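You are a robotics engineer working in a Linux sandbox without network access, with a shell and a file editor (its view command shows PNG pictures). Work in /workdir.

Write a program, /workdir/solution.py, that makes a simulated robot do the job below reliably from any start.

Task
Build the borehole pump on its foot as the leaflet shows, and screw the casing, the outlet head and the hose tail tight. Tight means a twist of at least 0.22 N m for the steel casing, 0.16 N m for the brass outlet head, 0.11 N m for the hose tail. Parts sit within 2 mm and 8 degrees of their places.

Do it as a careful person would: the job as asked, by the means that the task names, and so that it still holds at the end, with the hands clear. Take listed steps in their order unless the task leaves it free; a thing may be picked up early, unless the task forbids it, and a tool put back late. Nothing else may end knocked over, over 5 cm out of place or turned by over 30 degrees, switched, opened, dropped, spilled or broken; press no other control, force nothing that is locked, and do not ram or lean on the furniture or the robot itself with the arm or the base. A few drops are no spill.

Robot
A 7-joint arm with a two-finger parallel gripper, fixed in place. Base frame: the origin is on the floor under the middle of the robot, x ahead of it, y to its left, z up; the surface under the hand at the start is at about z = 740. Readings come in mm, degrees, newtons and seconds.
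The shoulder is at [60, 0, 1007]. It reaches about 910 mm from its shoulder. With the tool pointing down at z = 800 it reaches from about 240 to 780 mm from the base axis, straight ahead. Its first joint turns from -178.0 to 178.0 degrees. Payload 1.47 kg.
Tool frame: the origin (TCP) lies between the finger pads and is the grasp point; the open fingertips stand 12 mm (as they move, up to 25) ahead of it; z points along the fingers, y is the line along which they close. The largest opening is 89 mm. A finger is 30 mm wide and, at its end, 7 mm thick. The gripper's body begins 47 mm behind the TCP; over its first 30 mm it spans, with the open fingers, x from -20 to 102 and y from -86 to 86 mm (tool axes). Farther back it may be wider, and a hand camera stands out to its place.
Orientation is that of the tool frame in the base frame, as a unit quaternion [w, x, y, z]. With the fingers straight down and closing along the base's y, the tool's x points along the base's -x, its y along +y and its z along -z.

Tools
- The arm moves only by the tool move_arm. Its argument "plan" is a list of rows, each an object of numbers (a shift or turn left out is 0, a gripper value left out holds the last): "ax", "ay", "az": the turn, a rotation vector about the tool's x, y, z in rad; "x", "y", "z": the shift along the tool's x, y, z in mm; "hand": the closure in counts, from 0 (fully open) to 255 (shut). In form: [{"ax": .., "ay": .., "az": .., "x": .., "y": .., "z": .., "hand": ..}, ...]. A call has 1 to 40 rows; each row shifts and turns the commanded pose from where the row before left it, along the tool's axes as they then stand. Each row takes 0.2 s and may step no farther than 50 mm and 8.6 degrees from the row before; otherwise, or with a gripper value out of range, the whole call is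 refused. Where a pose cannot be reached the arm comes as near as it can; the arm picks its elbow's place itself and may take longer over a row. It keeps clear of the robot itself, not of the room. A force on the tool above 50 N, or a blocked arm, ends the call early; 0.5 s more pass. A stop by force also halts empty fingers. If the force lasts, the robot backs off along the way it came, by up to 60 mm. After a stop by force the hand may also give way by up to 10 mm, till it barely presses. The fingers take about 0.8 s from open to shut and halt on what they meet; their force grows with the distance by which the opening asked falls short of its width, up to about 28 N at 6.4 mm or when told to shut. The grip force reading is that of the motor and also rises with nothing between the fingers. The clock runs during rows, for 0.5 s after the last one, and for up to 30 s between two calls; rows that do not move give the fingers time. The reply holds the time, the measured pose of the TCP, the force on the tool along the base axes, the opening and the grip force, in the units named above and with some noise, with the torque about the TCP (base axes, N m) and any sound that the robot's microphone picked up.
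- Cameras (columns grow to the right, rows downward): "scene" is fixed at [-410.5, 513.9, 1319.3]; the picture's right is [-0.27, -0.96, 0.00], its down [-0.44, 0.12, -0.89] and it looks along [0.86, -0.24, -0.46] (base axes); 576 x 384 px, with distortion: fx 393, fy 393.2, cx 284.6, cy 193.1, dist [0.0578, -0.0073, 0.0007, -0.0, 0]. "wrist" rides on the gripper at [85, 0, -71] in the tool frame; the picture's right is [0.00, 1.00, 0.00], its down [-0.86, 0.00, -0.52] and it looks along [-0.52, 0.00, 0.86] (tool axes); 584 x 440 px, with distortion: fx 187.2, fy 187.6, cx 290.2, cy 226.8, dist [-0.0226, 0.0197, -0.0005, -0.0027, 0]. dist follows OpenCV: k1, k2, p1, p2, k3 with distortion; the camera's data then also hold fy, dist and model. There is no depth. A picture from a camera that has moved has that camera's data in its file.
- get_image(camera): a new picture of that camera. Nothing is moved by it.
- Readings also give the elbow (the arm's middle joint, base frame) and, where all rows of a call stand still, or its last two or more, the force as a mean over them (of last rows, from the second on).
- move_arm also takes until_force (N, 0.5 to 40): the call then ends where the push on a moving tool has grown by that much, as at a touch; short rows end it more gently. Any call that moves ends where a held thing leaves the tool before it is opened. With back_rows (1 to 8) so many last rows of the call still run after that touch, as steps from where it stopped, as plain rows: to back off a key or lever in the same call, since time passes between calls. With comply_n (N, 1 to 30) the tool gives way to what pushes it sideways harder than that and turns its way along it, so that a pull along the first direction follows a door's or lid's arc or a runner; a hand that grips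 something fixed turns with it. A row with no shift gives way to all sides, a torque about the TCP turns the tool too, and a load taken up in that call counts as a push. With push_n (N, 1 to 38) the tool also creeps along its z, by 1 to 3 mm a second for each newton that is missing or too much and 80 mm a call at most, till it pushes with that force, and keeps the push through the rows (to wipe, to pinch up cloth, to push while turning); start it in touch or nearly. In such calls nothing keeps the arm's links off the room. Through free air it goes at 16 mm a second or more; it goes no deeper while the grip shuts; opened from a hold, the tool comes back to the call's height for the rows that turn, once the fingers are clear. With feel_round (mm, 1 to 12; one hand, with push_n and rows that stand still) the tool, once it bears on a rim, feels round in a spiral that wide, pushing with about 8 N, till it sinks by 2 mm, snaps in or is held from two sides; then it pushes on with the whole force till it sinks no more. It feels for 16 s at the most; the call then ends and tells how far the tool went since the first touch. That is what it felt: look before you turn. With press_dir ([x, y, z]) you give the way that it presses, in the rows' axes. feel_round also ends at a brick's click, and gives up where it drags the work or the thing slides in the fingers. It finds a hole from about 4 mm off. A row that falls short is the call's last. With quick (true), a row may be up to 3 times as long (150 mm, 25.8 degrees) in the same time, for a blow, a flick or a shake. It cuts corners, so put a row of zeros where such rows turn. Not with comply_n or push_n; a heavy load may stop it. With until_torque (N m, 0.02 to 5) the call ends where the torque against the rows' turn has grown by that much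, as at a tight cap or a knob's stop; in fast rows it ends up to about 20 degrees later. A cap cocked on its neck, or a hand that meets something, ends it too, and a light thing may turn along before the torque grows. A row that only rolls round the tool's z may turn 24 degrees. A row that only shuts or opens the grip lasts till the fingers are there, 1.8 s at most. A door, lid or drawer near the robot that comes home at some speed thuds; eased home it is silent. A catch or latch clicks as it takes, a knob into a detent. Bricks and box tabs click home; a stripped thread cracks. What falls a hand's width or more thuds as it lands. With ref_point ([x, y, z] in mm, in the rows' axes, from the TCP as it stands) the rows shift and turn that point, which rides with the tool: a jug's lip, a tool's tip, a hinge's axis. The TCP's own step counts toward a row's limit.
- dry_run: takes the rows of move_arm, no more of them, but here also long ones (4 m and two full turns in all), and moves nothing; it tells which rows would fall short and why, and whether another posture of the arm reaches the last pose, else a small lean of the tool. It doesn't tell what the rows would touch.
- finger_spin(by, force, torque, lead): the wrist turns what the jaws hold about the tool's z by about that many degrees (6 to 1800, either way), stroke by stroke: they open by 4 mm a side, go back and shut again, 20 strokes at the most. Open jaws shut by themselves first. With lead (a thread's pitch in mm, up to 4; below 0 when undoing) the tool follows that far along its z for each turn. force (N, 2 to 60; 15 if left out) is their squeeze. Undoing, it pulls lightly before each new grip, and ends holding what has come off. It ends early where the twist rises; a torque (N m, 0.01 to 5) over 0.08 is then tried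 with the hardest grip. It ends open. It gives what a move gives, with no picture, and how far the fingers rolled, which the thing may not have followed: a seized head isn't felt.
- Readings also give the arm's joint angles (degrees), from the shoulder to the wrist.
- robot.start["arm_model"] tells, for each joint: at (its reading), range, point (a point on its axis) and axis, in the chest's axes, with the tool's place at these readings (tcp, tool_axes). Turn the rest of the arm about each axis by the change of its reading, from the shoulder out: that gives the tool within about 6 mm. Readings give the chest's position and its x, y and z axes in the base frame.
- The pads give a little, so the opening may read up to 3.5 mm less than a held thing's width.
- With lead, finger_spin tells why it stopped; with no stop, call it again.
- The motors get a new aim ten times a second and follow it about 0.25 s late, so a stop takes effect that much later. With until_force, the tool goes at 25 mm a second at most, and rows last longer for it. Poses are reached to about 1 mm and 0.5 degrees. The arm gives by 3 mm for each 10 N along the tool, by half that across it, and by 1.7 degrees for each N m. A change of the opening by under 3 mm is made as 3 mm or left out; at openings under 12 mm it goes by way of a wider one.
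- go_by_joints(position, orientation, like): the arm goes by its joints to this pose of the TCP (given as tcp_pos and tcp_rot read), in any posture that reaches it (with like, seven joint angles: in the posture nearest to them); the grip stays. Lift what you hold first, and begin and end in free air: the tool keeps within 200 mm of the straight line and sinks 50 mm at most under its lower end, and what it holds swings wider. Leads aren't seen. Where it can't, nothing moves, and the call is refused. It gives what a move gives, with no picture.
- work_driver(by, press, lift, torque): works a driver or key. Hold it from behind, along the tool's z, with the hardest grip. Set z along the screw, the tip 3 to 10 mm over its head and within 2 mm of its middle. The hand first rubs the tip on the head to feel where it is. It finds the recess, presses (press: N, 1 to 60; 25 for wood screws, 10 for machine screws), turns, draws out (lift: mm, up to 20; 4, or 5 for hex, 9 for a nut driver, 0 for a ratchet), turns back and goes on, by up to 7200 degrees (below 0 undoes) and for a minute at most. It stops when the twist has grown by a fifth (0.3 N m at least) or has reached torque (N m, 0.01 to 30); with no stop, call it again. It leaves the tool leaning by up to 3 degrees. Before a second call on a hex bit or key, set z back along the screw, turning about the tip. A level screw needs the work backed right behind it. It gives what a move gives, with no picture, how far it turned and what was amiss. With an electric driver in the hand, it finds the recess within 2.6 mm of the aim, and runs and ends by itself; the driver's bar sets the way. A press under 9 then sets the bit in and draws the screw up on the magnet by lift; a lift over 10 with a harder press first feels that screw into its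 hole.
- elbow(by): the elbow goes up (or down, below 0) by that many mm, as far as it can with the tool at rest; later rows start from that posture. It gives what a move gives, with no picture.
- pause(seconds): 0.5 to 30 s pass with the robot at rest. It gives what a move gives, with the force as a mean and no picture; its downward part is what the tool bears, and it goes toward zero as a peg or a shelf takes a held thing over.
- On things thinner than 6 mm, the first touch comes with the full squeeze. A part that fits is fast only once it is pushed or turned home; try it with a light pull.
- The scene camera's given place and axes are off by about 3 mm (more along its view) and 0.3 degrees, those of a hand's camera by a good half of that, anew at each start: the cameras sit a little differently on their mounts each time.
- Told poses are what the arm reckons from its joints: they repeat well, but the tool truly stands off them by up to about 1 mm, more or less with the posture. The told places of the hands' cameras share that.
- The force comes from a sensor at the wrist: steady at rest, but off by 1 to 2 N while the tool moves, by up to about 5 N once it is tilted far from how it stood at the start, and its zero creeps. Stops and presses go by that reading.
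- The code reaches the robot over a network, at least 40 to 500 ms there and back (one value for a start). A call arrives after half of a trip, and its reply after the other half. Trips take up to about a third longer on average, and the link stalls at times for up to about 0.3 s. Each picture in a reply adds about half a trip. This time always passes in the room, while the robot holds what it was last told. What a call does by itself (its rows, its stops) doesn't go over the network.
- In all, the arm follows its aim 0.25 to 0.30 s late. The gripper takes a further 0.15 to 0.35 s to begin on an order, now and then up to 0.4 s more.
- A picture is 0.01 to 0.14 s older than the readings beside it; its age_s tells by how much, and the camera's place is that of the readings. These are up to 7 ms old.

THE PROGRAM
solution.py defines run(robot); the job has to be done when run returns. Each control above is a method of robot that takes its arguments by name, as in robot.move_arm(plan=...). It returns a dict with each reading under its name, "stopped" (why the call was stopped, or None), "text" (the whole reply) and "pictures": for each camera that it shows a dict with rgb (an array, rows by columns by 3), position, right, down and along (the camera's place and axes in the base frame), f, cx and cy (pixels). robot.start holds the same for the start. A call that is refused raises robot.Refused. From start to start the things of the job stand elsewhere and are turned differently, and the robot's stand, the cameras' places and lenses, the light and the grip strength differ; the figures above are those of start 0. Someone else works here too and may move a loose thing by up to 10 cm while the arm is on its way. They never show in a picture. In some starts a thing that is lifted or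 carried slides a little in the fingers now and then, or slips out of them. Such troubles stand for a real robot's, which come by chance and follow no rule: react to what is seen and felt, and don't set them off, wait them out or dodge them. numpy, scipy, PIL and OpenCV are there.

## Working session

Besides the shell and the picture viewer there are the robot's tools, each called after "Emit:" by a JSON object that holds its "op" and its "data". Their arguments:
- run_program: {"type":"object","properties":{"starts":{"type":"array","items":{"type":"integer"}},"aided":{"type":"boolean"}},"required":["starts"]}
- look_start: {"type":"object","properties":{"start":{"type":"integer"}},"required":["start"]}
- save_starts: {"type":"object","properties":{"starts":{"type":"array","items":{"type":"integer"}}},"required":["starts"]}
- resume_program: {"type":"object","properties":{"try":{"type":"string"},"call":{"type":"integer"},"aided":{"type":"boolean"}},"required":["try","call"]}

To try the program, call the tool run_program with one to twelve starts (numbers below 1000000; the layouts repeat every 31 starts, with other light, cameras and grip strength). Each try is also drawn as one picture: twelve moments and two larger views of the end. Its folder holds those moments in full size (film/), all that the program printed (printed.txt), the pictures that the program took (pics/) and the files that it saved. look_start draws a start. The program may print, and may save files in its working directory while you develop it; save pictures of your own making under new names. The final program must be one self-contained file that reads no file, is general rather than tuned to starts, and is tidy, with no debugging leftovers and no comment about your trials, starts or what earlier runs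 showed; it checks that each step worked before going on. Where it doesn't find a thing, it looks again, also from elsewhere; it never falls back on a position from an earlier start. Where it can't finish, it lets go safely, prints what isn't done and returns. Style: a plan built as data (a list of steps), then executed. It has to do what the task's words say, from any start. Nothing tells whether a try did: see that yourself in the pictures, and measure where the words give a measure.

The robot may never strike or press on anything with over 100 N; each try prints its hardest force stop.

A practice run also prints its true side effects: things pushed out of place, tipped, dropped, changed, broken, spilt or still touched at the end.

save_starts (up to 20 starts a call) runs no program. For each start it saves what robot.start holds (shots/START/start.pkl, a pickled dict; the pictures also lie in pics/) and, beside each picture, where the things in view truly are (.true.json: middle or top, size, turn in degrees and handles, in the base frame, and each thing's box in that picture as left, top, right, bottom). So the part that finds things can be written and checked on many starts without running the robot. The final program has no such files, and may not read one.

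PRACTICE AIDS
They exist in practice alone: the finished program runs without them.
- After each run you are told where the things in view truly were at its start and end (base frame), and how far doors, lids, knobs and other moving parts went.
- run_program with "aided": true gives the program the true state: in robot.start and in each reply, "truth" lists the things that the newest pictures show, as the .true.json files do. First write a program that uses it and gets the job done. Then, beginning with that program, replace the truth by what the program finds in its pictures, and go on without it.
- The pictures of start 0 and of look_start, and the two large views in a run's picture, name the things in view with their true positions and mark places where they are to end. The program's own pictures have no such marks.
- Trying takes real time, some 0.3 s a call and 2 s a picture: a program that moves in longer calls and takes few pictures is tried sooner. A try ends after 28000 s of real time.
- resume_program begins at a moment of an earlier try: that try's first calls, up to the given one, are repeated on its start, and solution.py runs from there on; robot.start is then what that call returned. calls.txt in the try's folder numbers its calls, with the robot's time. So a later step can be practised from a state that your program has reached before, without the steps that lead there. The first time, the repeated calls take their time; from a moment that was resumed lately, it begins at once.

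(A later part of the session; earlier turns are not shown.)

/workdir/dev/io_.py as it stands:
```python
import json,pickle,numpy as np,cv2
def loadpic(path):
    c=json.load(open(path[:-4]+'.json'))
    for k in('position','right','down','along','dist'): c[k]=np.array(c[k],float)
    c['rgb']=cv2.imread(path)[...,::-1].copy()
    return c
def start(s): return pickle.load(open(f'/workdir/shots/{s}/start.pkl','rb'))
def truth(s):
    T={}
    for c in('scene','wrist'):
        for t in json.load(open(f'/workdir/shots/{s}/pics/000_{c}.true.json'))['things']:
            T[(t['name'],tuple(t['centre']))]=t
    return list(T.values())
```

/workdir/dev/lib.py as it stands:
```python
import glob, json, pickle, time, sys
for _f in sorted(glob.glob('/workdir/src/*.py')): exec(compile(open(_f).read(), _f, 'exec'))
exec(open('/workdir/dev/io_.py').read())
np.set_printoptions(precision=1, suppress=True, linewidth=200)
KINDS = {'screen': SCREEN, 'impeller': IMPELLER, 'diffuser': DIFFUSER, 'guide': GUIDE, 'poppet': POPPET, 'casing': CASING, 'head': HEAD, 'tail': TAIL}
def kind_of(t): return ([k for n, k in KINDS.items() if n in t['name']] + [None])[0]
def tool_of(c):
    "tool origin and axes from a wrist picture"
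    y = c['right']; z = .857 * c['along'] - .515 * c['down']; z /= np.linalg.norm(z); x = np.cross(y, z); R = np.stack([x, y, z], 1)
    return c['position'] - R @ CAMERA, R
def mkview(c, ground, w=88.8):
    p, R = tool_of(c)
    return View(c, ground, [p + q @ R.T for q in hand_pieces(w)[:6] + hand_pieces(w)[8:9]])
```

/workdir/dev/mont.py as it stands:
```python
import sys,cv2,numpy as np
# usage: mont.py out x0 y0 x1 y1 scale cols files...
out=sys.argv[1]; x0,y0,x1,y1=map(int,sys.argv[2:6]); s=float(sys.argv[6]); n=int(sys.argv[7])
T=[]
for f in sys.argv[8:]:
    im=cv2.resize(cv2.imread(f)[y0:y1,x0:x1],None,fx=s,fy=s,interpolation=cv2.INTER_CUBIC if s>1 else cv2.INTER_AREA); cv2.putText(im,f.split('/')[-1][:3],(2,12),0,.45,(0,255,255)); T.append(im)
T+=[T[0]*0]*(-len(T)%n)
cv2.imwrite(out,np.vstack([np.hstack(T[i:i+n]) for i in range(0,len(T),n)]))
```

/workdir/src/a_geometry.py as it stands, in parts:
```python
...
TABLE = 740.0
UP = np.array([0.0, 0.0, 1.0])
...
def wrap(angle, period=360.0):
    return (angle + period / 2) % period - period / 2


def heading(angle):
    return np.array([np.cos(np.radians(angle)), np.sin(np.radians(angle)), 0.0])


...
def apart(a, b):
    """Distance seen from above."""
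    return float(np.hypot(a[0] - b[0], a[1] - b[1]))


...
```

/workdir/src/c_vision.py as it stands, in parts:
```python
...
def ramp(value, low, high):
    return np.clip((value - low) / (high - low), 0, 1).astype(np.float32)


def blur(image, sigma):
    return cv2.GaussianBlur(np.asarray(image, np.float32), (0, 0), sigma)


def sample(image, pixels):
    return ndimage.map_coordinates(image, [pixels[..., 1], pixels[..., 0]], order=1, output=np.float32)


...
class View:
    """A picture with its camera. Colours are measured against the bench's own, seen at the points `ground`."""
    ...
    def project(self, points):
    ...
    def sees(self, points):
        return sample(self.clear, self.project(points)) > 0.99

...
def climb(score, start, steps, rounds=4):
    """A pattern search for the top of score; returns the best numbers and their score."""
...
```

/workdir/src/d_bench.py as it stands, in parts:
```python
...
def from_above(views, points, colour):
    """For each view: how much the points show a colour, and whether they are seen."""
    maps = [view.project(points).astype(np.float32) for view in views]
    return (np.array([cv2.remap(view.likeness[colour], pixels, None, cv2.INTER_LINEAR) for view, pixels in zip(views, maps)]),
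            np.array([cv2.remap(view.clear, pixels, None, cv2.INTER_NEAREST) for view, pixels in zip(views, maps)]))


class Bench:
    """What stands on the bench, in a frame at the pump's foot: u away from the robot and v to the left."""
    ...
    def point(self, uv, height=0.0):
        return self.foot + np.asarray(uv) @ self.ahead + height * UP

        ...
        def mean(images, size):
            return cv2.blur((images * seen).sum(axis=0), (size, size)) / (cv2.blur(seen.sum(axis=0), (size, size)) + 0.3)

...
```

View /workdir/tmp/a.png

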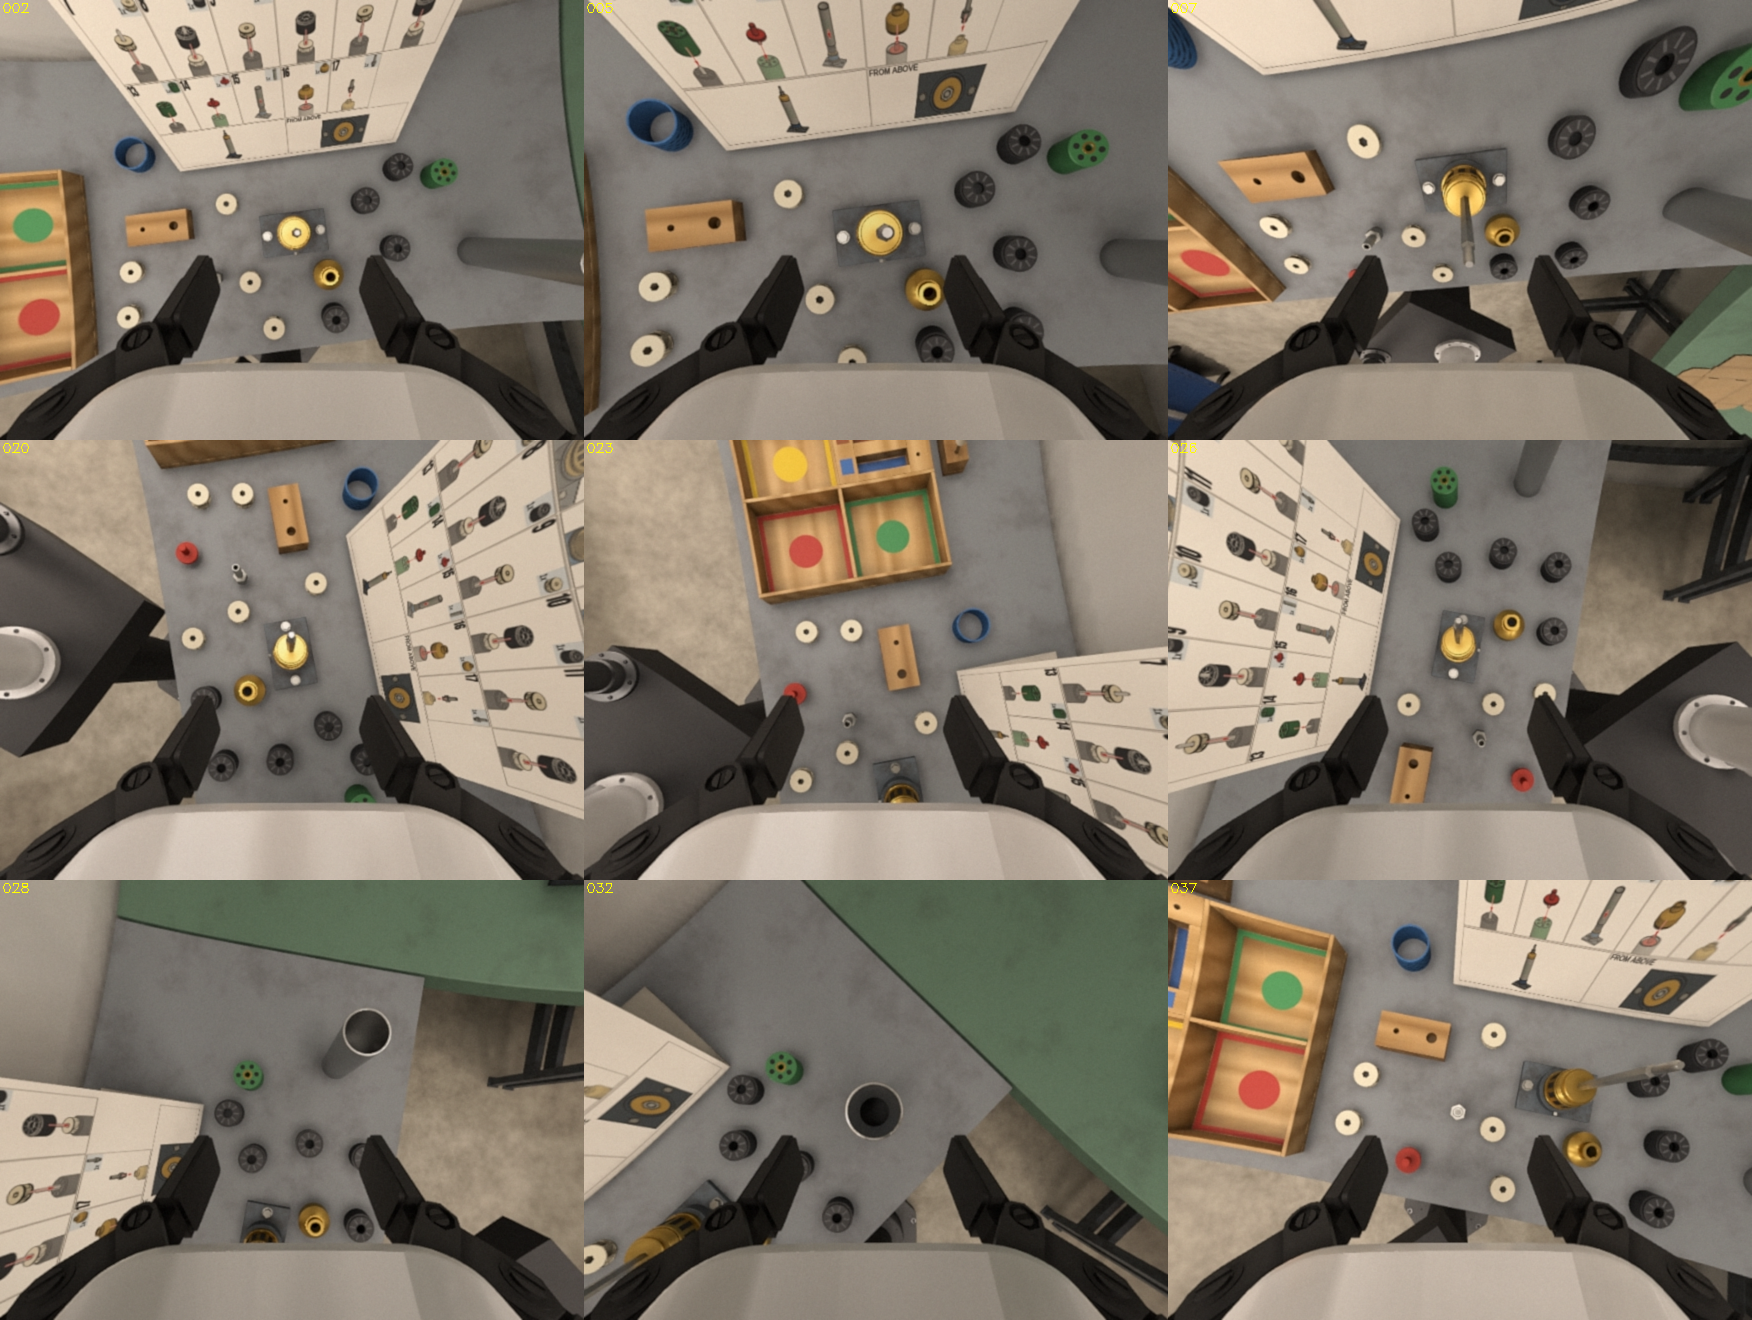

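```bash
cd /workdir && cat > tmp/q.py <<'E'
exec(open('dev/lib.py').read())
for s in (0,1,5,20,28):
    st=start(s); print(s, st['tcp_pos'], st['chest position'], st['joint angles'], sorted({(t['name'][-8:],t['centre'][2]) for t in truth(s)}))
print(st['arm_model']); print(st.keys()); print(truth(20)[0])
for s in (15,18,20,28,4,9,13):
    print(s,[(t['name'],t['centre'],t['tilt'],t.get('size')) for t in truth(s) if 'poppet' in t['name'] or 'tail' in t['name']])
E
python tmp/q.py; ls runs/009_start1/pics runs/011_start1/pics runs/020_start1/pics | grep -v json | tr '\n' ' '; cat dev/x3.py
```

```text
0 [293.5, 330.1, 1196.2] [-0.1, -0.1, 1007.2] [54.0, -9.0, 0.6, 88.4, 0.1, 100.6, -125.3] [('d poppet', 755.0), ('diffuser', 751.0), ('e screen', 751.0), ('ft guide', 755.0), ('impeller', 746.0), ('l casing', 812.0), ('let head', 758.0), ('ose tail', 763.0)]
1 [298.1, 117.8, 1198.4] [-0.1, -0.1, 1007.1] [62.9, -37.6, -19.3, 108.0, -12.3, 107.6, -136.4] [('d poppet', 755.0), ('diffuser', 751.0), ('e screen', 751.0), ('ft guide', 755.0), ('impeller', 746.0), ('l casing', 812.0), ('let head', 758.0), ('ose tail', 763.0)]
5 [388.5, -49.0, 1117.8] [-0.0, 0.1, 1007.1] [-81.6, -47.3, 43.1, 115.6, 30.8, 101.0, 137.4] [('d poppet', 755.0), ('diffuser', 751.0), ('e screen', 751.0), ('ft guide', 755.0), ('impeller', 746.0), ('l casing', 812.0), ('let head', 758.0), ('ose tail', 763.0)]
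20 [389.4, -39.6, 1127.1] [-0.1, -0.2, 1007.1] [-80.9, -47.1, 42.9, 113.8, 30.8, 102.5, 138.8] [('d poppet', 758.0), ('diffuser', 751.0), ('e screen', 751.0), ('ft guide', 755.0), ('impeller', 746.0), ('l casing', 812.0), ('let head', 758.0), ('ose tail', 763.0)]
28 [463.0, 240.3, 1123.5] [-0.1, 0.0, 1006.9] [30.9, -0.7, -0.1, 92.0, 0.0, 88.7, -149.2] [('d poppet', 766.0), ('diffuser', 751.0), ('e screen', 751.0), ('ft guide', 755.0), ('impeller', 745.0), ('impeller', 746.0), ('l casing', 812.0), ('let head', 758.0), ('ose tail', 763.0)]
{'at': [30.89, -0.67, -0.1, 91.96, 0.0, 88.71, -149.2], 'range': [[-175.0, 175.0], [-116.0, 118.0], [-175.0, 175.0], [-3.0, 181.0], [-175.0, 175.0], [-95.0, 178.0], [-175.0, 175.0]], 'point': [[60.0, 0.0, 0.0], [60.0, 0.0, 0.0], [57.0, -1.8, 293.0], [102.1, 25.1, 293.6], [397.8, 201.2, 363.4], [397.8, 201.2, 363.4], [463.1, 240.1, 266.4]], 'axis': [[0.0, 0.0, 1.0], [-0.5134, 0.8582, 0.0], [-0.0101, -0.006, 0.9999], [-0.5118, 0.8591, 0.0], [0.8589, 0.5117, -0.0224], [-0.5118, 0.8591, 0.0], [0.0001, 0.0001, -1.0]], 'slides': [False, False, False, False, False, False, False], 'tcp': [463.1, 240.2, 116.6], 'tool_axes': [[-1.0, 0.0002, -0.0001], [0.0002, 1.0, 0.0001], [0.0001, 0.0001, -1.0]]}
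dict_keys(['stopped', 'text', 't', 'tcp_pos', 'tcp_rot', 'force', 'wrist_torque', 'opening', 'finger_force', 'joint angles', 'elbow', 'chest position', 'chest axes', 'pictures', 'arm_model'])
{'name': 'blue intake screen', 'centre': [619.0, -160.0, 751.0], 'size': [60.0, 59.0, 22.0], 'yaw': 100.0, 'tilt': 0, 'foot_top_z': [740.0, 762.0], 'box': [239, 230, 260, 251]}
15 [('red poppet', [499.0, 345.0, 755.0], 180, [40.0, 39.0, 30.0]), ('hose tail', [378.0, 334.0, 763.0], 0, [22.0, 25.0, 46.0])]
18 [('red poppet', [224.0, 275.0, 755.0], 0, [40.0, 39.0, 30.0]), ('hose tail', [332.0, 350.0, 751.0], 90, [22.0, 25.0, 46.0])]
20 [('red poppet', [405.0, -29.0, 758.0], 57, [40.0, 39.0, 30.0]), ('hose tail', [487.0, 65.0, 763.0], 0, [22.0, 25.0, 46.0])]
28 [('red poppet', [546.0, -6.0, 766.0], 0, [40.0, 39.0, 30.0]), ('hose tail', [599.0, 98.0, 763.0], 0, [22.0, 25.0, 46.0])]
4 [('red poppet', [533.0, 332.0, 755.0], 0, [40.0, 39.0, 30.0]), ('hose tail', [156.0, 494.0, 763.0], 0, [22.0, 25.0, 46.0])]
9 [('red poppet', [376.0, 418.0, 755.0], 0, [40.0, 39.0, 30.0]), ('hose tail', [441.0, 474.0, 763.0], 0, [22.0, 25.0, 46.0])]
13 [('red poppet', [227.0, 381.0, 755.0], 0, [40.0, 39.0, 30.0]), ('hose tail', [510.0, 467.0, 763.0], 0, [22.0, 25.0, 46.0])]
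runs/009_start1/pics: 000_scene.png 000_wrist.png 011_wrist.png 016_wrist.png 027_wrist.png 032_wrist.png 044_wrist.png 049_wrist.png 061_wrist.png 066_wrist.png 078_wrist.png 083_wrist.png 094_wrist.png 099_wrist.png 110_wrist.png 115_wrist.png 125_wrist.png 129_wrist.png 140_wrist.png 144_wrist.png 154_wrist.png 159_wrist.png 169_wrist.png 173_wrist.png 183_wrist.png 188_wrist.png  runs/011_start1/pics: 085_wrist.png 096_wrist.png 101_wrist.png 112_wrist.png 117_wrist.png 127_wrist.png 132_wrist.png 142_wrist.png 147_wrist.png 157_wrist.png 162_wrist.png 172_wrist.png 176_wrist.png 186_wrist.png 190_wrist.png 200_wrist.png 205_wrist.png  runs/020_start1/pics: 191_wrist.png 193_wrist.png 195_wrist.png 198_wrist.png 200_wrist.png 202_wrist.png 204_wrist.png AX = np.array([519.45, 40.3, 0])
def run(robot):
    robot.start.update(robot.pause(seconds=0.5)) if 'tcp_pos' not in robot.start else None
    a = Arm(robot)
    uniq = lambda n: list({tuple(t['centre']): t for t in T1 if n in t['name']}.values())
    imps, difs = uniq('impeller'), uniq('diffuser')
    seq = []
    for i in range(2, 5): seq += [(imps[i], 39, -10, 4.5, 807 + 19 * i), (difs[i], 49, -9, 9, 804 + 19 * i)]
    seq += [(uniq('guide')[0], 49, -7, 16, 899), (uniq('poppet')[0], 12.4, -11, 22, 915)]
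    for t, w, gx, h, seat in seq:
      for attempt in range(3):
        p = at_height(t['centre'], TABLE); az = bearing(p - SHOULDER); yaw = az + (0 if apart(p, SHOULDER) > 400 else 70 * np.sign(p[1]))
        if 'impeller' in t['name']: yaw += wrap(t['yaw'] - 90 - yaw, 60)
        G = np.array([gx, 0, fingertip(w)]); P = Pose.placing(G, p + h * UP, yaw, LEAN)
        a.opening(w + 18); a.jump(P.at_height(1000)); a.move(P.raised(20)); a.move(P, until_force=8); a.opening(0); a.rep(t['name'])
        top = 917 if seat < 910 else 938
        Q = Pose.placing(G, at_height(AX, top + h), 0, LEAN)
        if a.move(P.at_height(1000)): a.jump(Q.at_height(1000))
        if a.reading['opening'] < w - 5:
            print(a.reading['text']); a.sync(); a.opening(89); a.jump(P.at_height(1000)); a.look()
            t = min((u for u in a.truth if u['name'] == t['name'] and apart(u['centre'], AX) > 20), key=lambda u: apart(u['centre'], p)); print('now', t); continue
        a.move(Q); a.look()
        for dx in (0, -.6, .6, -1.2):
            a.move(Pose.placing(G, at_height(AX + [dx, 0, 0], seat - 4 + h), 0, LEAN), until_force=10); z = top + a.reading['tcp_pos'][2] - Q.at[2]; a.rep(' down bottom %.1f' % z)
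            if z < seat + 2.5 or seat > 910: break
            a.move(a.pose.raised(3))
        a.opening(w + 14); a.move(Q.at_height(1000)); a.look()
        print('  ', [(u['name'][:9], u['foot_top_z'], u['yaw'], u['tilt']) for u in a.truth if apart(u['centre'], AX) < 15][-2:]); break
```

```bash
cd /workdir && python dev/mont.py tmp/a.png 190 170 390 370 2 4 runs/009_start1/pics/{011,027,032,044}_wrist.png runs/011_start1/pics/{096,112,157,186}_wrist.png runs/011_start1/pics/{190,200,205,176}_wrist.png
```

```text
(no output)
```

View /workdir/tmp/a.png

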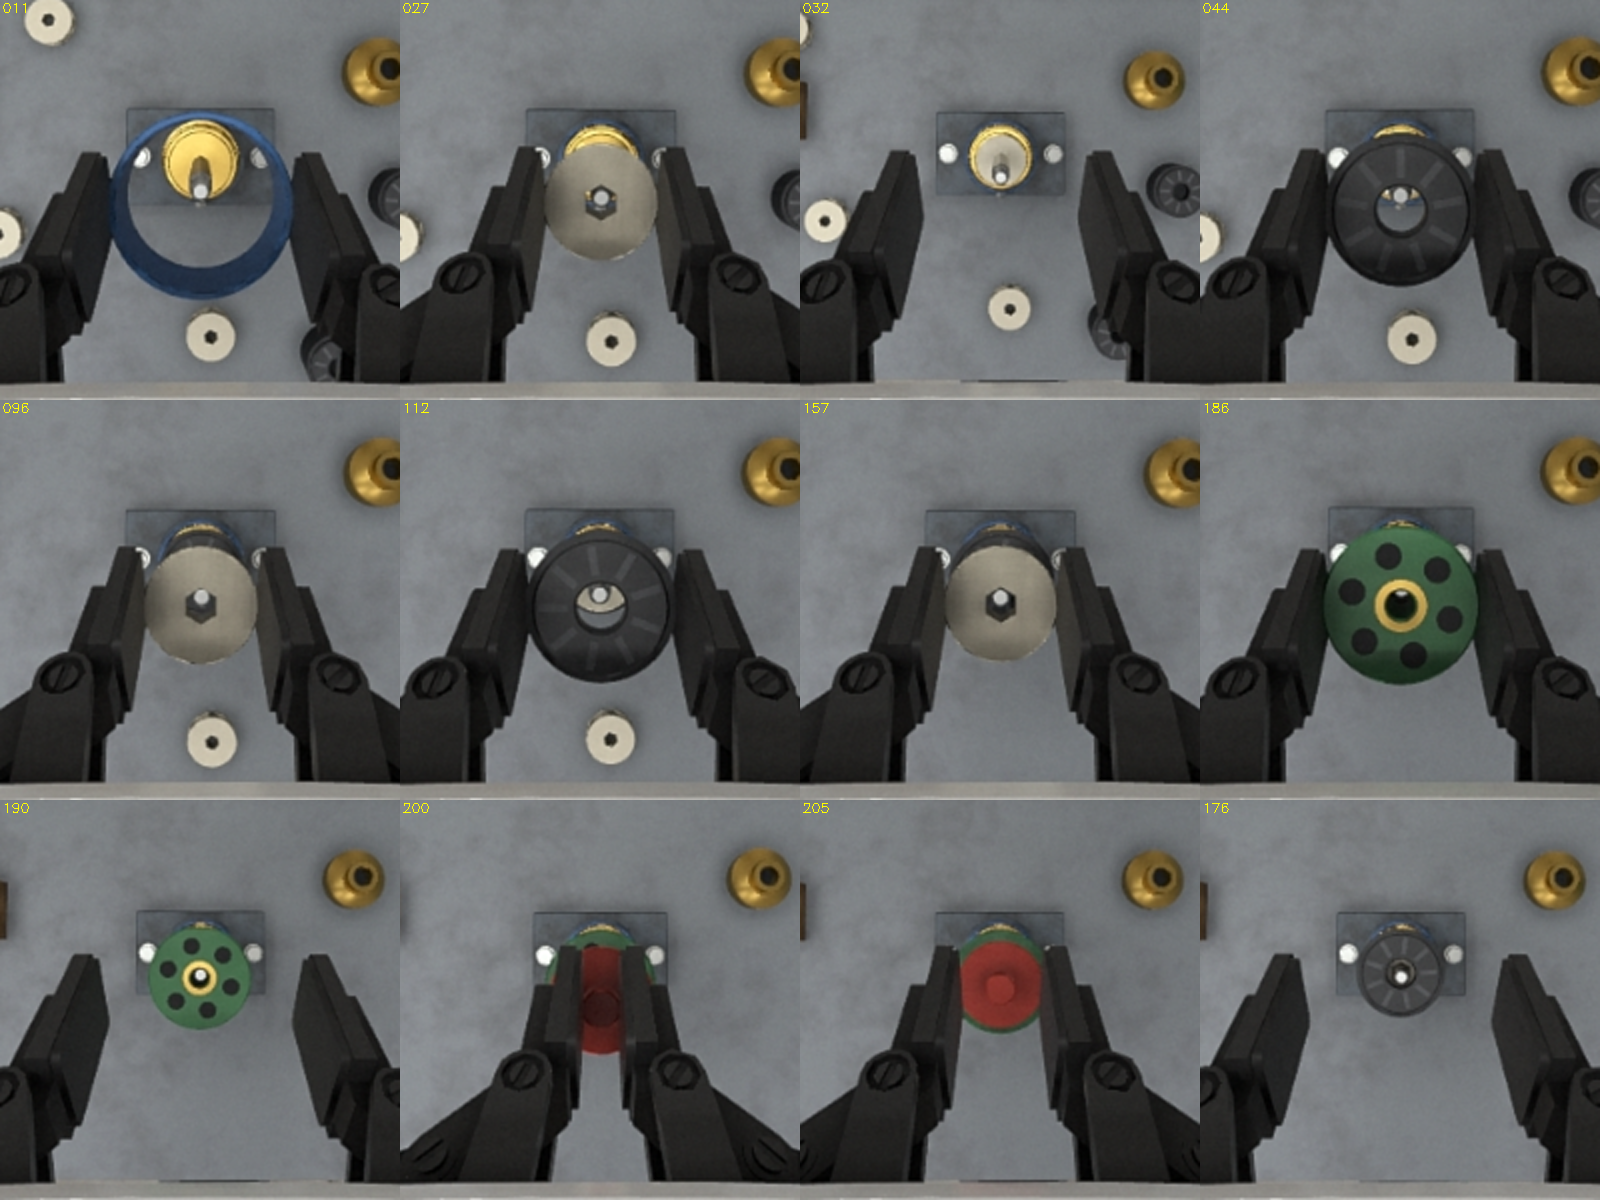

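```bash
cd /workdir
cat > tmp/f1.py <<'E'
exec(open('dev/lib.py').read())
B=json.load(open('dev/bench.json'))
def grid(xs, ys): return np.stack(np.meshgrid(xs, ys, indexing="ij"), -1)
PLATE = grid(np.arange(-46, 47, 4.0), np.arange(-68, 69, 4.0)).reshape(-1, 2)
for s in (0,1,5,20,28,7,13):
    st=start(s); g=np.array([[st['tcp_pos'][0]+x,st['tcp_pos'][1]+y,TABLE] for x in range(0,300,10) for y in range(-200,200,10)])
    b=Bench(*B[str(s)])
    for n,c in st['pictures'].items():
        c={k:(np.array(v) if k!='model' else v) for k,v in c.items()}
        v=mkview(c,g) if n=='wrist' else View(c,g)
        pts=b.point([(25,45),(-25,45),(25,-45),(-25,-45),(52,0),(-52,0),(0,74),(0,-74)],6)
        px=v.project(pts); print(s,n,v.sees(pts).astype(int),np.round(-sample(v.contrast['black'],px)*100).astype(int),np.round(sample(v.likeness['black'],px)*10).astype(int),np.round(sample(v.contrast['blue'],px)*100).astype(int))
E
python tmp/f1.py
```

```text
0 scene [1 1 1 1 1 1 1 1] [ 64  71 111  68 102  94  94  98] [10  7  0  9  0  0  0  0] [  4   9 -79   5   4   4   2   2]
0 wrist [1 1 1 1 1 1 1 1] [74 73 71 62 98 95 99 88] [ 7  7  0 10  0  0  0  0] [  5   3 -36   0   1   3   1   2]
1 scene [1 1 1 1 1 1 1 1] [ 62  69 113  65  93  83  74  92] [10  8  0 10  0  0  5  0] [  3   9 -92   5   2   2   1   1]
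1 wrist [1 1 1 1 1 1 1 1] [65 71 58 60 77 93 96 82] [10  8  3 10  0  0  0  0] [  4   6 -12   2 -55   3   1   2]
5 scene [1 1 1 1 1 1 1 1] [ 70 112 106  95 151 112 144 118] [0 0 0 0 0 0 0 0] [-53  29  27  22  25  20  24  22]
5 wrist [1 1 1 1 1 1 1 1] [ 88 100  92  94  92  90 126 124] [0 0 0 0 0 0 0 0] [ 18  24  24  22 -73  15  22  23]
20 scene [1 1 1 1 1 1 1 1] [60 71 50 66 92 94 86 68] [10  8  0  9  0  0  1  1] [  5   9 -44   5   5   6   3 -10]
20 wrist [1 1 1 1 1 1 1 1] [ 70  80  74  62  86 103  99  64] [ 8  3  0 10  0  0  0  9] [  4   6 -63   3  -1   3   1   3]
28 scene [1 1 1 1 1 1 1 1] [ 88  78  74  60  25  76 108  72] [0 0 0 0 0 0 0 0] [-56  25  28  19  27  24  28  21]
28 wrist [1 1 1 1 1 1 1 1] [62 71 66 66 43 92 86 94] [1 0 0 0 0 0 2 0] [ 14  20 -53  17  20  18  16  18]
7 scene [1 1 1 1 1 1 1 1] [61 75 90 71 92 96 88 97] [10  5  0  8  0  0  0  0] [  2   8 -75   6   2   2   1   2]
7 wrist [1 1 1 1 1 1 1 1] [66 74 74 65 93 97 97 92] [10  6  0 10  0  0  0  0] [  3   5 -50   4   1   2   0   2]
13 scene [1 1 1 1 1 1 1 1] [ 70  73  42  70 106  74  50  89] [10  9  0  9  0  7 10  1] [  5   7 -29   5   2   4   5  -6]
13 wrist [1 1 1 1 1 1 1 1] [ 74  78  72  70 100  93  89  98] [6 6 7 8 0 1 0 0] [ 5  8 -1  5  1  3  1  2]
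```

```bash
cd /workdir && cat > tmp/f1.py <<'E'
exec(open('dev/lib.py').read())
B=json.load(open('dev/bench.json'))
def grid(*axes): return np.stack(np.meshgrid(*axes, indexing="ij"), -1)
PLATE = np.array([38.0, 60.0])
def sight_foot(view):
    side = np.linspace(-0.8, 0.8, 9)
    edge = np.vstack([grid(side, [-1, 1]).reshape(-1, 2), grid([-1, 1], side).reshape(-1, 2)])
    outward = np.trunc(edge)
    pairs = np.array([edge * PLATE - 5 * outward, edge * PLATE + 6 * outward])
    grey = np.log(-view.contrast["black"] + 0.02)
    points = grid(np.arange(150, 900, 4.0), np.arange(-700, 700, 4.0), [TABLE + 50])[:, :, 0]
    colour, seen = from_above([view], points, "brass")
    brass = (colour * seen)[0]
    spots = cv2.blur(brass, (9, 9)) - cv2.blur(brass, (25, 25))
    def plate(x, y, facing):
        inner, outer = sample(grey, view.project((x, y, TABLE + 5) + pairs @ [heading(facing), heading(facing + 90)]))
        return np.mean(np.minimum(outer - inner, np.minimum(0.25, 1.0 - (outer - inner)))) / 0.25
    res = []
    peaks = np.argwhere((spots == cv2.dilate(spots, np.ones((15, 15)))) & (spots > 0.15))
    for peak in sorted(map(tuple, peaks), key=lambda peak: -spots[peak])[:8]:
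        place = points[peak][:2]
        facing = max(range(0, 180, 10), key=lambda facing: plate(*place, facing))
        best, top = climb(plate, (*place, facing), (6, 6, 8))
        res.append((top, best, spots[peak]))
    return sorted(res, key=lambda r: -r[0])
for s in range(31):
    st=start(s); g=np.array([[st['tcp_pos'][0]+x,st['tcp_pos'][1]+y,TABLE] for x in range(0,300,10) for y in range(-200,200,10)])
    out=''
    for n,c in st['pictures'].items():
        c={k:(np.array(v) if k!='model' else v) for k,v in c.items()}
        t0=time.time(); v=mkview(c,g[:0]) if n=='wrist' else View(c,g[:0])
        r=sight_foot(v); out+=' | %s '%n+' '.join('%.2f(%.2f e%.0f a%.0f)'%(a,sp,apart(b,B[str(s)][0]),wrap(b[2]-B[str(s)][1],180)) for a,b,sp in r[:2])
    print(s,out)
print(time.time()-t0)
E
python tmp/f1.py
```

```text
0  | scene 0.60(0.19 e435 a-9) 0.54(0.64 e14 a-57) | wrist 0.71(0.72 e8 a0) 0.71(0.72 e8 a1)
1  | scene 0.64(0.60 e6 a-52) 0.53(0.21 e291 a-48) | wrist 0.71(0.69 e6 a0) 0.71(0.69 e6 a1)
2  | scene 0.65(0.56 e33 a-13) 0.63(0.60 e30 a31) | wrist 0.77(0.71 e3 a4) 0.43(0.54 e301 a-8)
3  | scene 0.53(0.61 e10 a-58) 0.36(0.18 e282 a-54) | wrist 0.60(0.73 e7 a4) 0.21(0.79 e239 a-27)
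4  | scene 0.58(0.64 e10 a-57) 0.56(0.64 e11 a-40) | wrist 0.55(0.67 e6 a-8) 0.36(0.18 e478 a-77)
5  | scene 0.60(0.62 e45 a-78) 0.52(0.37 e438 a-8) | wrist 0.73(0.66 e5 a-0) 0.35(0.80 e228 a-88)
6  | scene 0.64(0.64 e24 a-34) 0.52(0.62 e67 a-74) | wrist 0.69(0.67 e8 a-0) 0.12(0.74 e266 a-12)
7  | scene 0.57(0.64 e12 a-37) 0.56(0.19 e276 a-50) | wrist 0.74(0.70 e3 a1) 0.73(0.70 e3 a1)
8  | scene 0.75(0.59 e32 a22) 0.42(0.56 e73 a43) | wrist 0.49(0.66 e33 a45) 0.47(0.66 e9 a12)
9  | scene 0.56(0.64 e17 a-73) 0.30(0.26 e310 a-35) | wrist 0.59(0.74 e1 a1) 0.34(0.79 e234 a41)
10  | scene 0.66(0.60 e20 a22) 0.38(0.21 e297 a-64) | wrist 0.67(0.68 e5 a1) -0.02(0.69 e306 a-67)
11  | scene 0.46(0.64 e7 a36) 0.43(0.51 e554 a-64) | wrist 0.64(0.72 e24 a58) 0.29(0.72 e202 a40)
12  | scene 0.52(0.64 e32 a-44) 0.42(0.35 e425 a-84) | wrist 0.76(0.71 e3 a2) 0.31(0.78 e285 a36)
13  | scene 0.79(0.43 e34 a28) 0.50(0.37 e32 a-14) | wrist 0.67(0.73 e13 a-0) 0.38(0.67 e83 a60)
14  | scene 0.60(0.63 e23 a-34) 0.33(0.43 e441 a11) | wrist 0.68(0.73 e2 a2) 0.39(0.79 e264 a23)
15  | scene 0.62(0.65 e21 a23) 0.28(0.24 e163 a7) | wrist 0.48(0.72 e6 a3) 0.48(0.72 e5 a3)
16  | scene 0.82(0.57 e41 a-9) 0.54(0.39 e429 a79) | wrist 0.69(0.72 e12 a0) 0.28(0.79 e252 a83)
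17  | scene 0.72(0.59 e16 a-8) 0.52(0.35 e414 a-21) | wrist 0.59(0.71 e7 a4) 0.18(0.15 e280 a35)
18  | scene 0.66(0.64 e21 a-35) 0.54(0.37 e422 a1) | wrist 0.49(0.73 e5 a-2) 0.49(0.73 e5 a-2)
19  | scene 0.61(0.63 e37 a-75) 0.60(0.22 e333 a-54) | wrist 0.69(0.67 e8 a1) 0.23(0.78 e162 a46)
20  | scene 0.52(0.50 e13 a-26) 0.47(0.59 e39 a84) | wrist 0.47(0.69 e12 a-28) 0.45(0.36 e549 a-58)
21  | scene 0.45(0.63 e24 a-2) 0.43(0.27 e404 a-27) | wrist 0.63(0.71 e11 a5) 0.10(0.52 e255 a-88)
22  | scene 0.59(0.65 e22 a-31) 0.38(0.38 e431 a-45) | wrist 0.45(0.68 e10 a-15)
23  | scene 0.73(0.58 e36 a43) 0.60(0.25 e483 a75) | wrist 0.76(0.74 e14 a-6) 0.44(0.22 e427 a88)
24  | scene 0.65(0.63 e39 a-30) 0.47(0.49 e418 a38) | wrist 0.68(0.66 e14 a-1) 0.16(0.17 e182 a-19)
25  | scene 0.48(0.60 e37 a22) 0.45(0.64 e72 a-68) | wrist 0.48(0.71 e11 a8) 0.39(0.71 e10 a-14)
26  | scene 0.53(0.63 e17 a-42) 0.41(0.32 e500 a14) | wrist 0.64(0.70 e7 a2) 0.33(0.79 e118 a-84)
27  | scene 0.70(0.34 e601 a84) 0.67(0.62 e27 a-10) | wrist 0.67(0.72 e10 a0) 0.51(0.18 e475 a88)
28  | scene 0.74(0.60 e7 a-88) 0.49(0.47 e626 a-89) | wrist 0.52(0.35 e614 a-2) 0.45(0.72 e220 a25)
29  | scene 0.54(0.59 e22 a-88) 0.48(0.25 e465 a86) | wrist 0.77(0.68 e7 a1) 0.47(0.50 e590 a-85)
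30  | scene 0.67(0.64 e30 a26) 0.30(0.63 e93 a-76) | wrist 0.57(0.70 e6 a2) 0.57(0.70 e6 a2)
0.07353997230529785
```

```bash
cd /workdir && cat > tmp/f1.py <<'E'
exec(open('dev/lib.py').read())
B=json.load(open('dev/bench.json'))
def grid(*axes): return np.stack(np.meshgrid(*axes, indexing="ij"), -1)
def warp(view, image, points):
    return cv2.remap(image, view.project(points).astype(np.float32), None, cv2.INTER_LINEAR)
def sight_foot(view):
    points = grid(np.arange(100, 950, 3.0), np.arange(-750, 750, 3.0), [TABLE + 5])[:, :, 0]
    grey = warp(view, -view.contrast["black"], points)
    shade = 100 * grey / (cv2.medianBlur(np.uint8(np.minimum(100 * grey, 255)), 61) + 1.0)
    dark = ramp(shade, 0.92, 0.8) * ramp(shade, 0.4, 0.5) * warp(view, view.clear, points)
    brass = warp(view, view.likeness["brass"] * view.clear, points + 45 * UP)
    spots = cv2.blur(brass, (13, 13)) - cv2.blur(brass, (35, 35))
    patch = grid(np.arange(-90, 91, 3.0), np.arange(-90, 91, 3.0), [0])[:, :, 0]
    scores = []
    for facing in range(0, 180, 6):
        beyond = np.maximum(np.abs(patch @ heading(facing)) - 38, np.abs(patch @ heading(facing + 90)) - 60)
        inside, outside = (beyond < 0) & (np.linalg.norm(patch, axis=2) > 35), (beyond > 3) & (beyond < 16)
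        scores.append(cv2.filter2D(dark, -1, inside / inside.sum() - outside / outside.sum()) * ramp(spots, 0.1, 0.5))
    scores = np.array(scores)
    turns, *peak = np.unravel_index(scores.argmax(), scores.shape)
    best = scores.max(axis=0); second = best[np.linalg.norm(points - points[tuple(peak)], axis=2) > 40].max()
    return scores.max(), points[tuple(peak)], 6 * turns, second
for s in range(31):
    st=start(s); out=''
    pics=list(st['pictures'].items())+[('nadir',loadpic(f)) for f in glob.glob(f'runs/008_start{s}/pics/002_wrist.png')]
    for n,c in pics:
        c={k:(np.array(v) if k!='model' else v) for k,v in c.items()}
        t0=time.time(); v=mkview(c,np.zeros((0,3))) if n!='scene' else View(c,np.zeros((0,3)))
        a,b,f,sec=sight_foot(v); out+=' | %s '%n+'%.2f/%.2f e%.0f a%.0f'%(a,sec,apart(b,B[str(s)][0]),wrap(f-B[str(s)][1],180))
    print(s,out)
print(time.time()-t0)
E
python tmp/f1.py
```

```text
0  | scene 0.64/0.26 e7 a-3 | wrist 0.69/0.23 e8 a-3 | nadir 0.64/0.31 e9 a3
1  | scene 0.58/0.29 e11 a-12 | wrist 0.78/0.26 e6 a0
2  | scene 0.45/0.31 e27 a3 | wrist 0.72/0.31 e4 a-3 | nadir 0.25/0.20 e307 a-21
3  | scene 0.64/0.25 e12 a3 | wrist 0.69/0.33 e5 a3 | nadir 0.71/0.28 e15 a-3
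4  | scene 0.62/0.28 e10 a-3 | wrist 0.56/0.26 e2 a-3 | nadir 0.38/0.21 e6 a-3
5  | scene 0.42/0.32 e9 a-20 | wrist 0.57/0.31 e2 a4
6  | scene 0.52/0.30 e24 a-44 | wrist 0.58/0.22 e3 a4
7  | scene 0.67/0.25 e7 a-3 | wrist 0.78/0.28 e4 a-3
8  | scene 0.54/0.53 e31 a9 | wrist 0.60/0.16 e18 a-9
9  | scene 0.68/0.29 e9 a-3 | wrist 0.68/0.33 e1 a-3
10  | scene 0.58/0.27 e29 a10 | wrist 0.58/0.19 e4 a-2 | nadir 0.71/0.23 e6 a-2
11  | scene 0.36/0.27 e10 a4 | wrist 0.67/0.27 e18 a-2 | nadir 0.29/0.20 e211 a40
12  | scene 0.37/0.29 e10 a-26 | wrist 0.56/0.26 e9 a-50
13  | scene 0.37/0.29 e22 a-2 | wrist 0.75/0.33 e12 a-2 | nadir 0.64/0.29 e4 a-2
14  | scene 0.48/0.36 e8 a3 | wrist 0.77/0.40 e1 a3
15  | scene 0.59/0.33 e23 a3 | wrist 0.65/0.31 e8 a-3 | nadir 0.67/0.23 e10 a-3
16  | scene 0.58/0.29 e5 a-3 | wrist 0.71/0.28 e11 a3
17  | scene 0.54/0.45 e15 a-3 | wrist 0.75/0.26 e3 a-3 | nadir 0.72/0.27 e10 a-3
18  | scene 0.44/0.38 e6 a3 | wrist 0.69/0.24 e6 a-3 | nadir 0.30/0.28 e8 a-3
19  | scene 0.62/0.36 e4 a3 | wrist 0.74/0.20 e9 a3
20  | scene 0.64/0.27 e7 a0 | wrist 0.79/0.23 e14 a0 | nadir 0.47/0.25 e17 a0
21  | scene 0.54/0.39 e2 a-3 | wrist 0.59/0.34 e14 a9
22  | scene 0.45/0.31 e11 a3 | wrist 0.52/0.35 e14 a-15
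23  | scene 0.54/0.34 e6 a-6 | wrist 0.67/0.34 e13 a0
24  | scene 0.44/0.42 e18 a3 | wrist 0.68/0.11 e9 a-3
25  | scene 0.48/0.31 e1 a-2 | wrist 0.54/0.24 e5 a-2
26  | scene 0.62/0.27 e6 a-8 | wrist 0.72/0.35 e6 a4
27  | scene 0.46/0.28 e8 a-6 | wrist 0.72/0.27 e9 a-0
28  | scene 0.38/0.28 e4 a-36 | wrist 0.50/0.34 e5 a0 | nadir 0.53/0.29 e6 a0
29  | scene 0.63/0.40 e4 a0 | wrist 0.76/0.45 e10 a0
30  | scene 0.55/0.33 e25 a4 | wrist 0.62/0.32 e8 a4
0.22265362739562988
```

```bash
cd /workdir && python dev/mont.py tmp/a.png 230 180 360 290 3 4 runs/008_start{0,2,11,18,4,20,28,17}/pics/005_wrist.png runs/008_start{0,2,11,18}/pics/002_wrist.png
```

```text
[ WARN:0@0.018] global loadsave.cpp:275 findDecoder imread_('runs/008_start2/pics/005_wrist.png'): can't open/read file: check file path/integrity
Traceback (most recent call last):
  File "/workdir/dev/mont.py", line 6, in <module>
    im=cv2.resize(cv2.imread(f)[y0:y1,x0:x1],None,fx=s,fy=s,interpolation=cv2.INTER_CUBIC if s>1 else cv2.INTER_AREA); cv2.putText(im,f.split('/')[-1][:3],(2,12),0,.45,(0,255,255)); T.append(im)
                  ~~~~~~~~~~~~~^^^^^^^^^^^^^
TypeError: 'NoneType' object is not subscriptable
```

View /workdir/tmp/a.png

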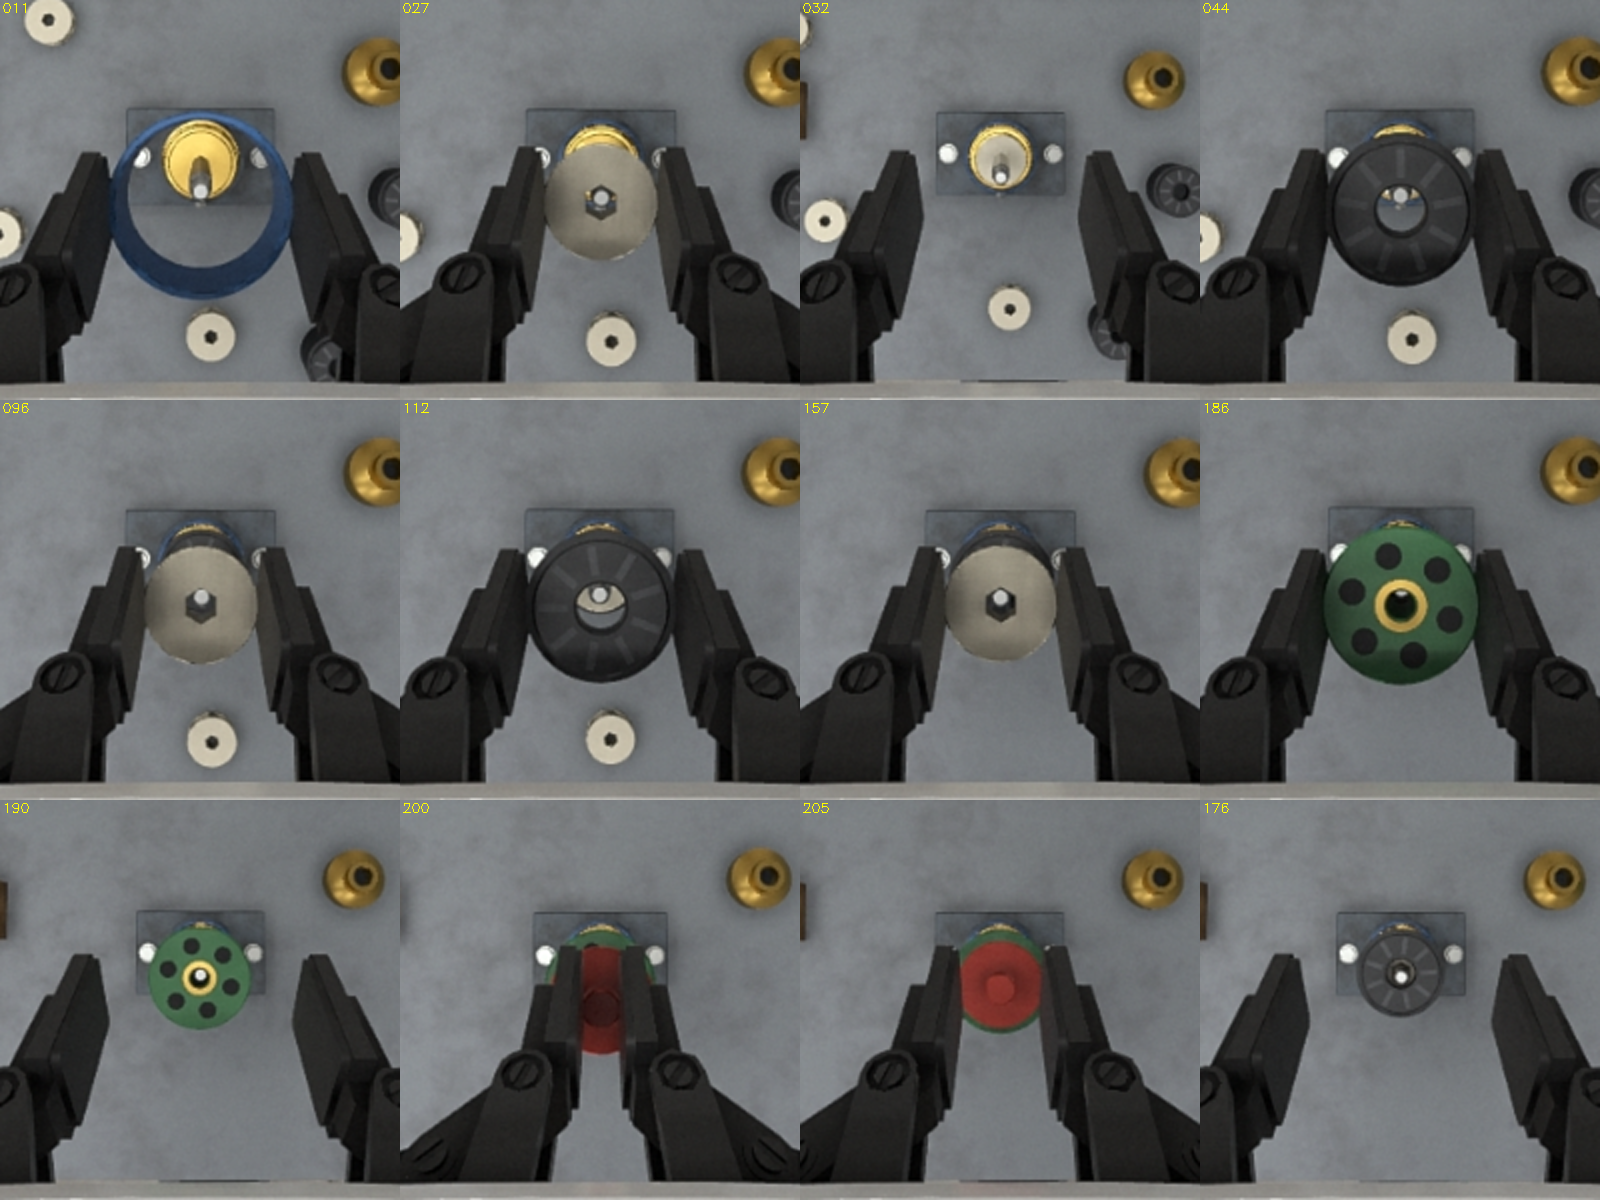

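```bash
cd /workdir && p(){ ls runs/008_start$1/pics/*wrist.png | sed -n "$(($2+2))p"; }; python dev/mont.py tmp/a.png 230 180 360 290 3 4 $(for s in 0 2 11 18 4 20 28 17; do p $s 1; done; for s in 0 2 11 18; do p $s 0; done)
```

```text
(no output)
```

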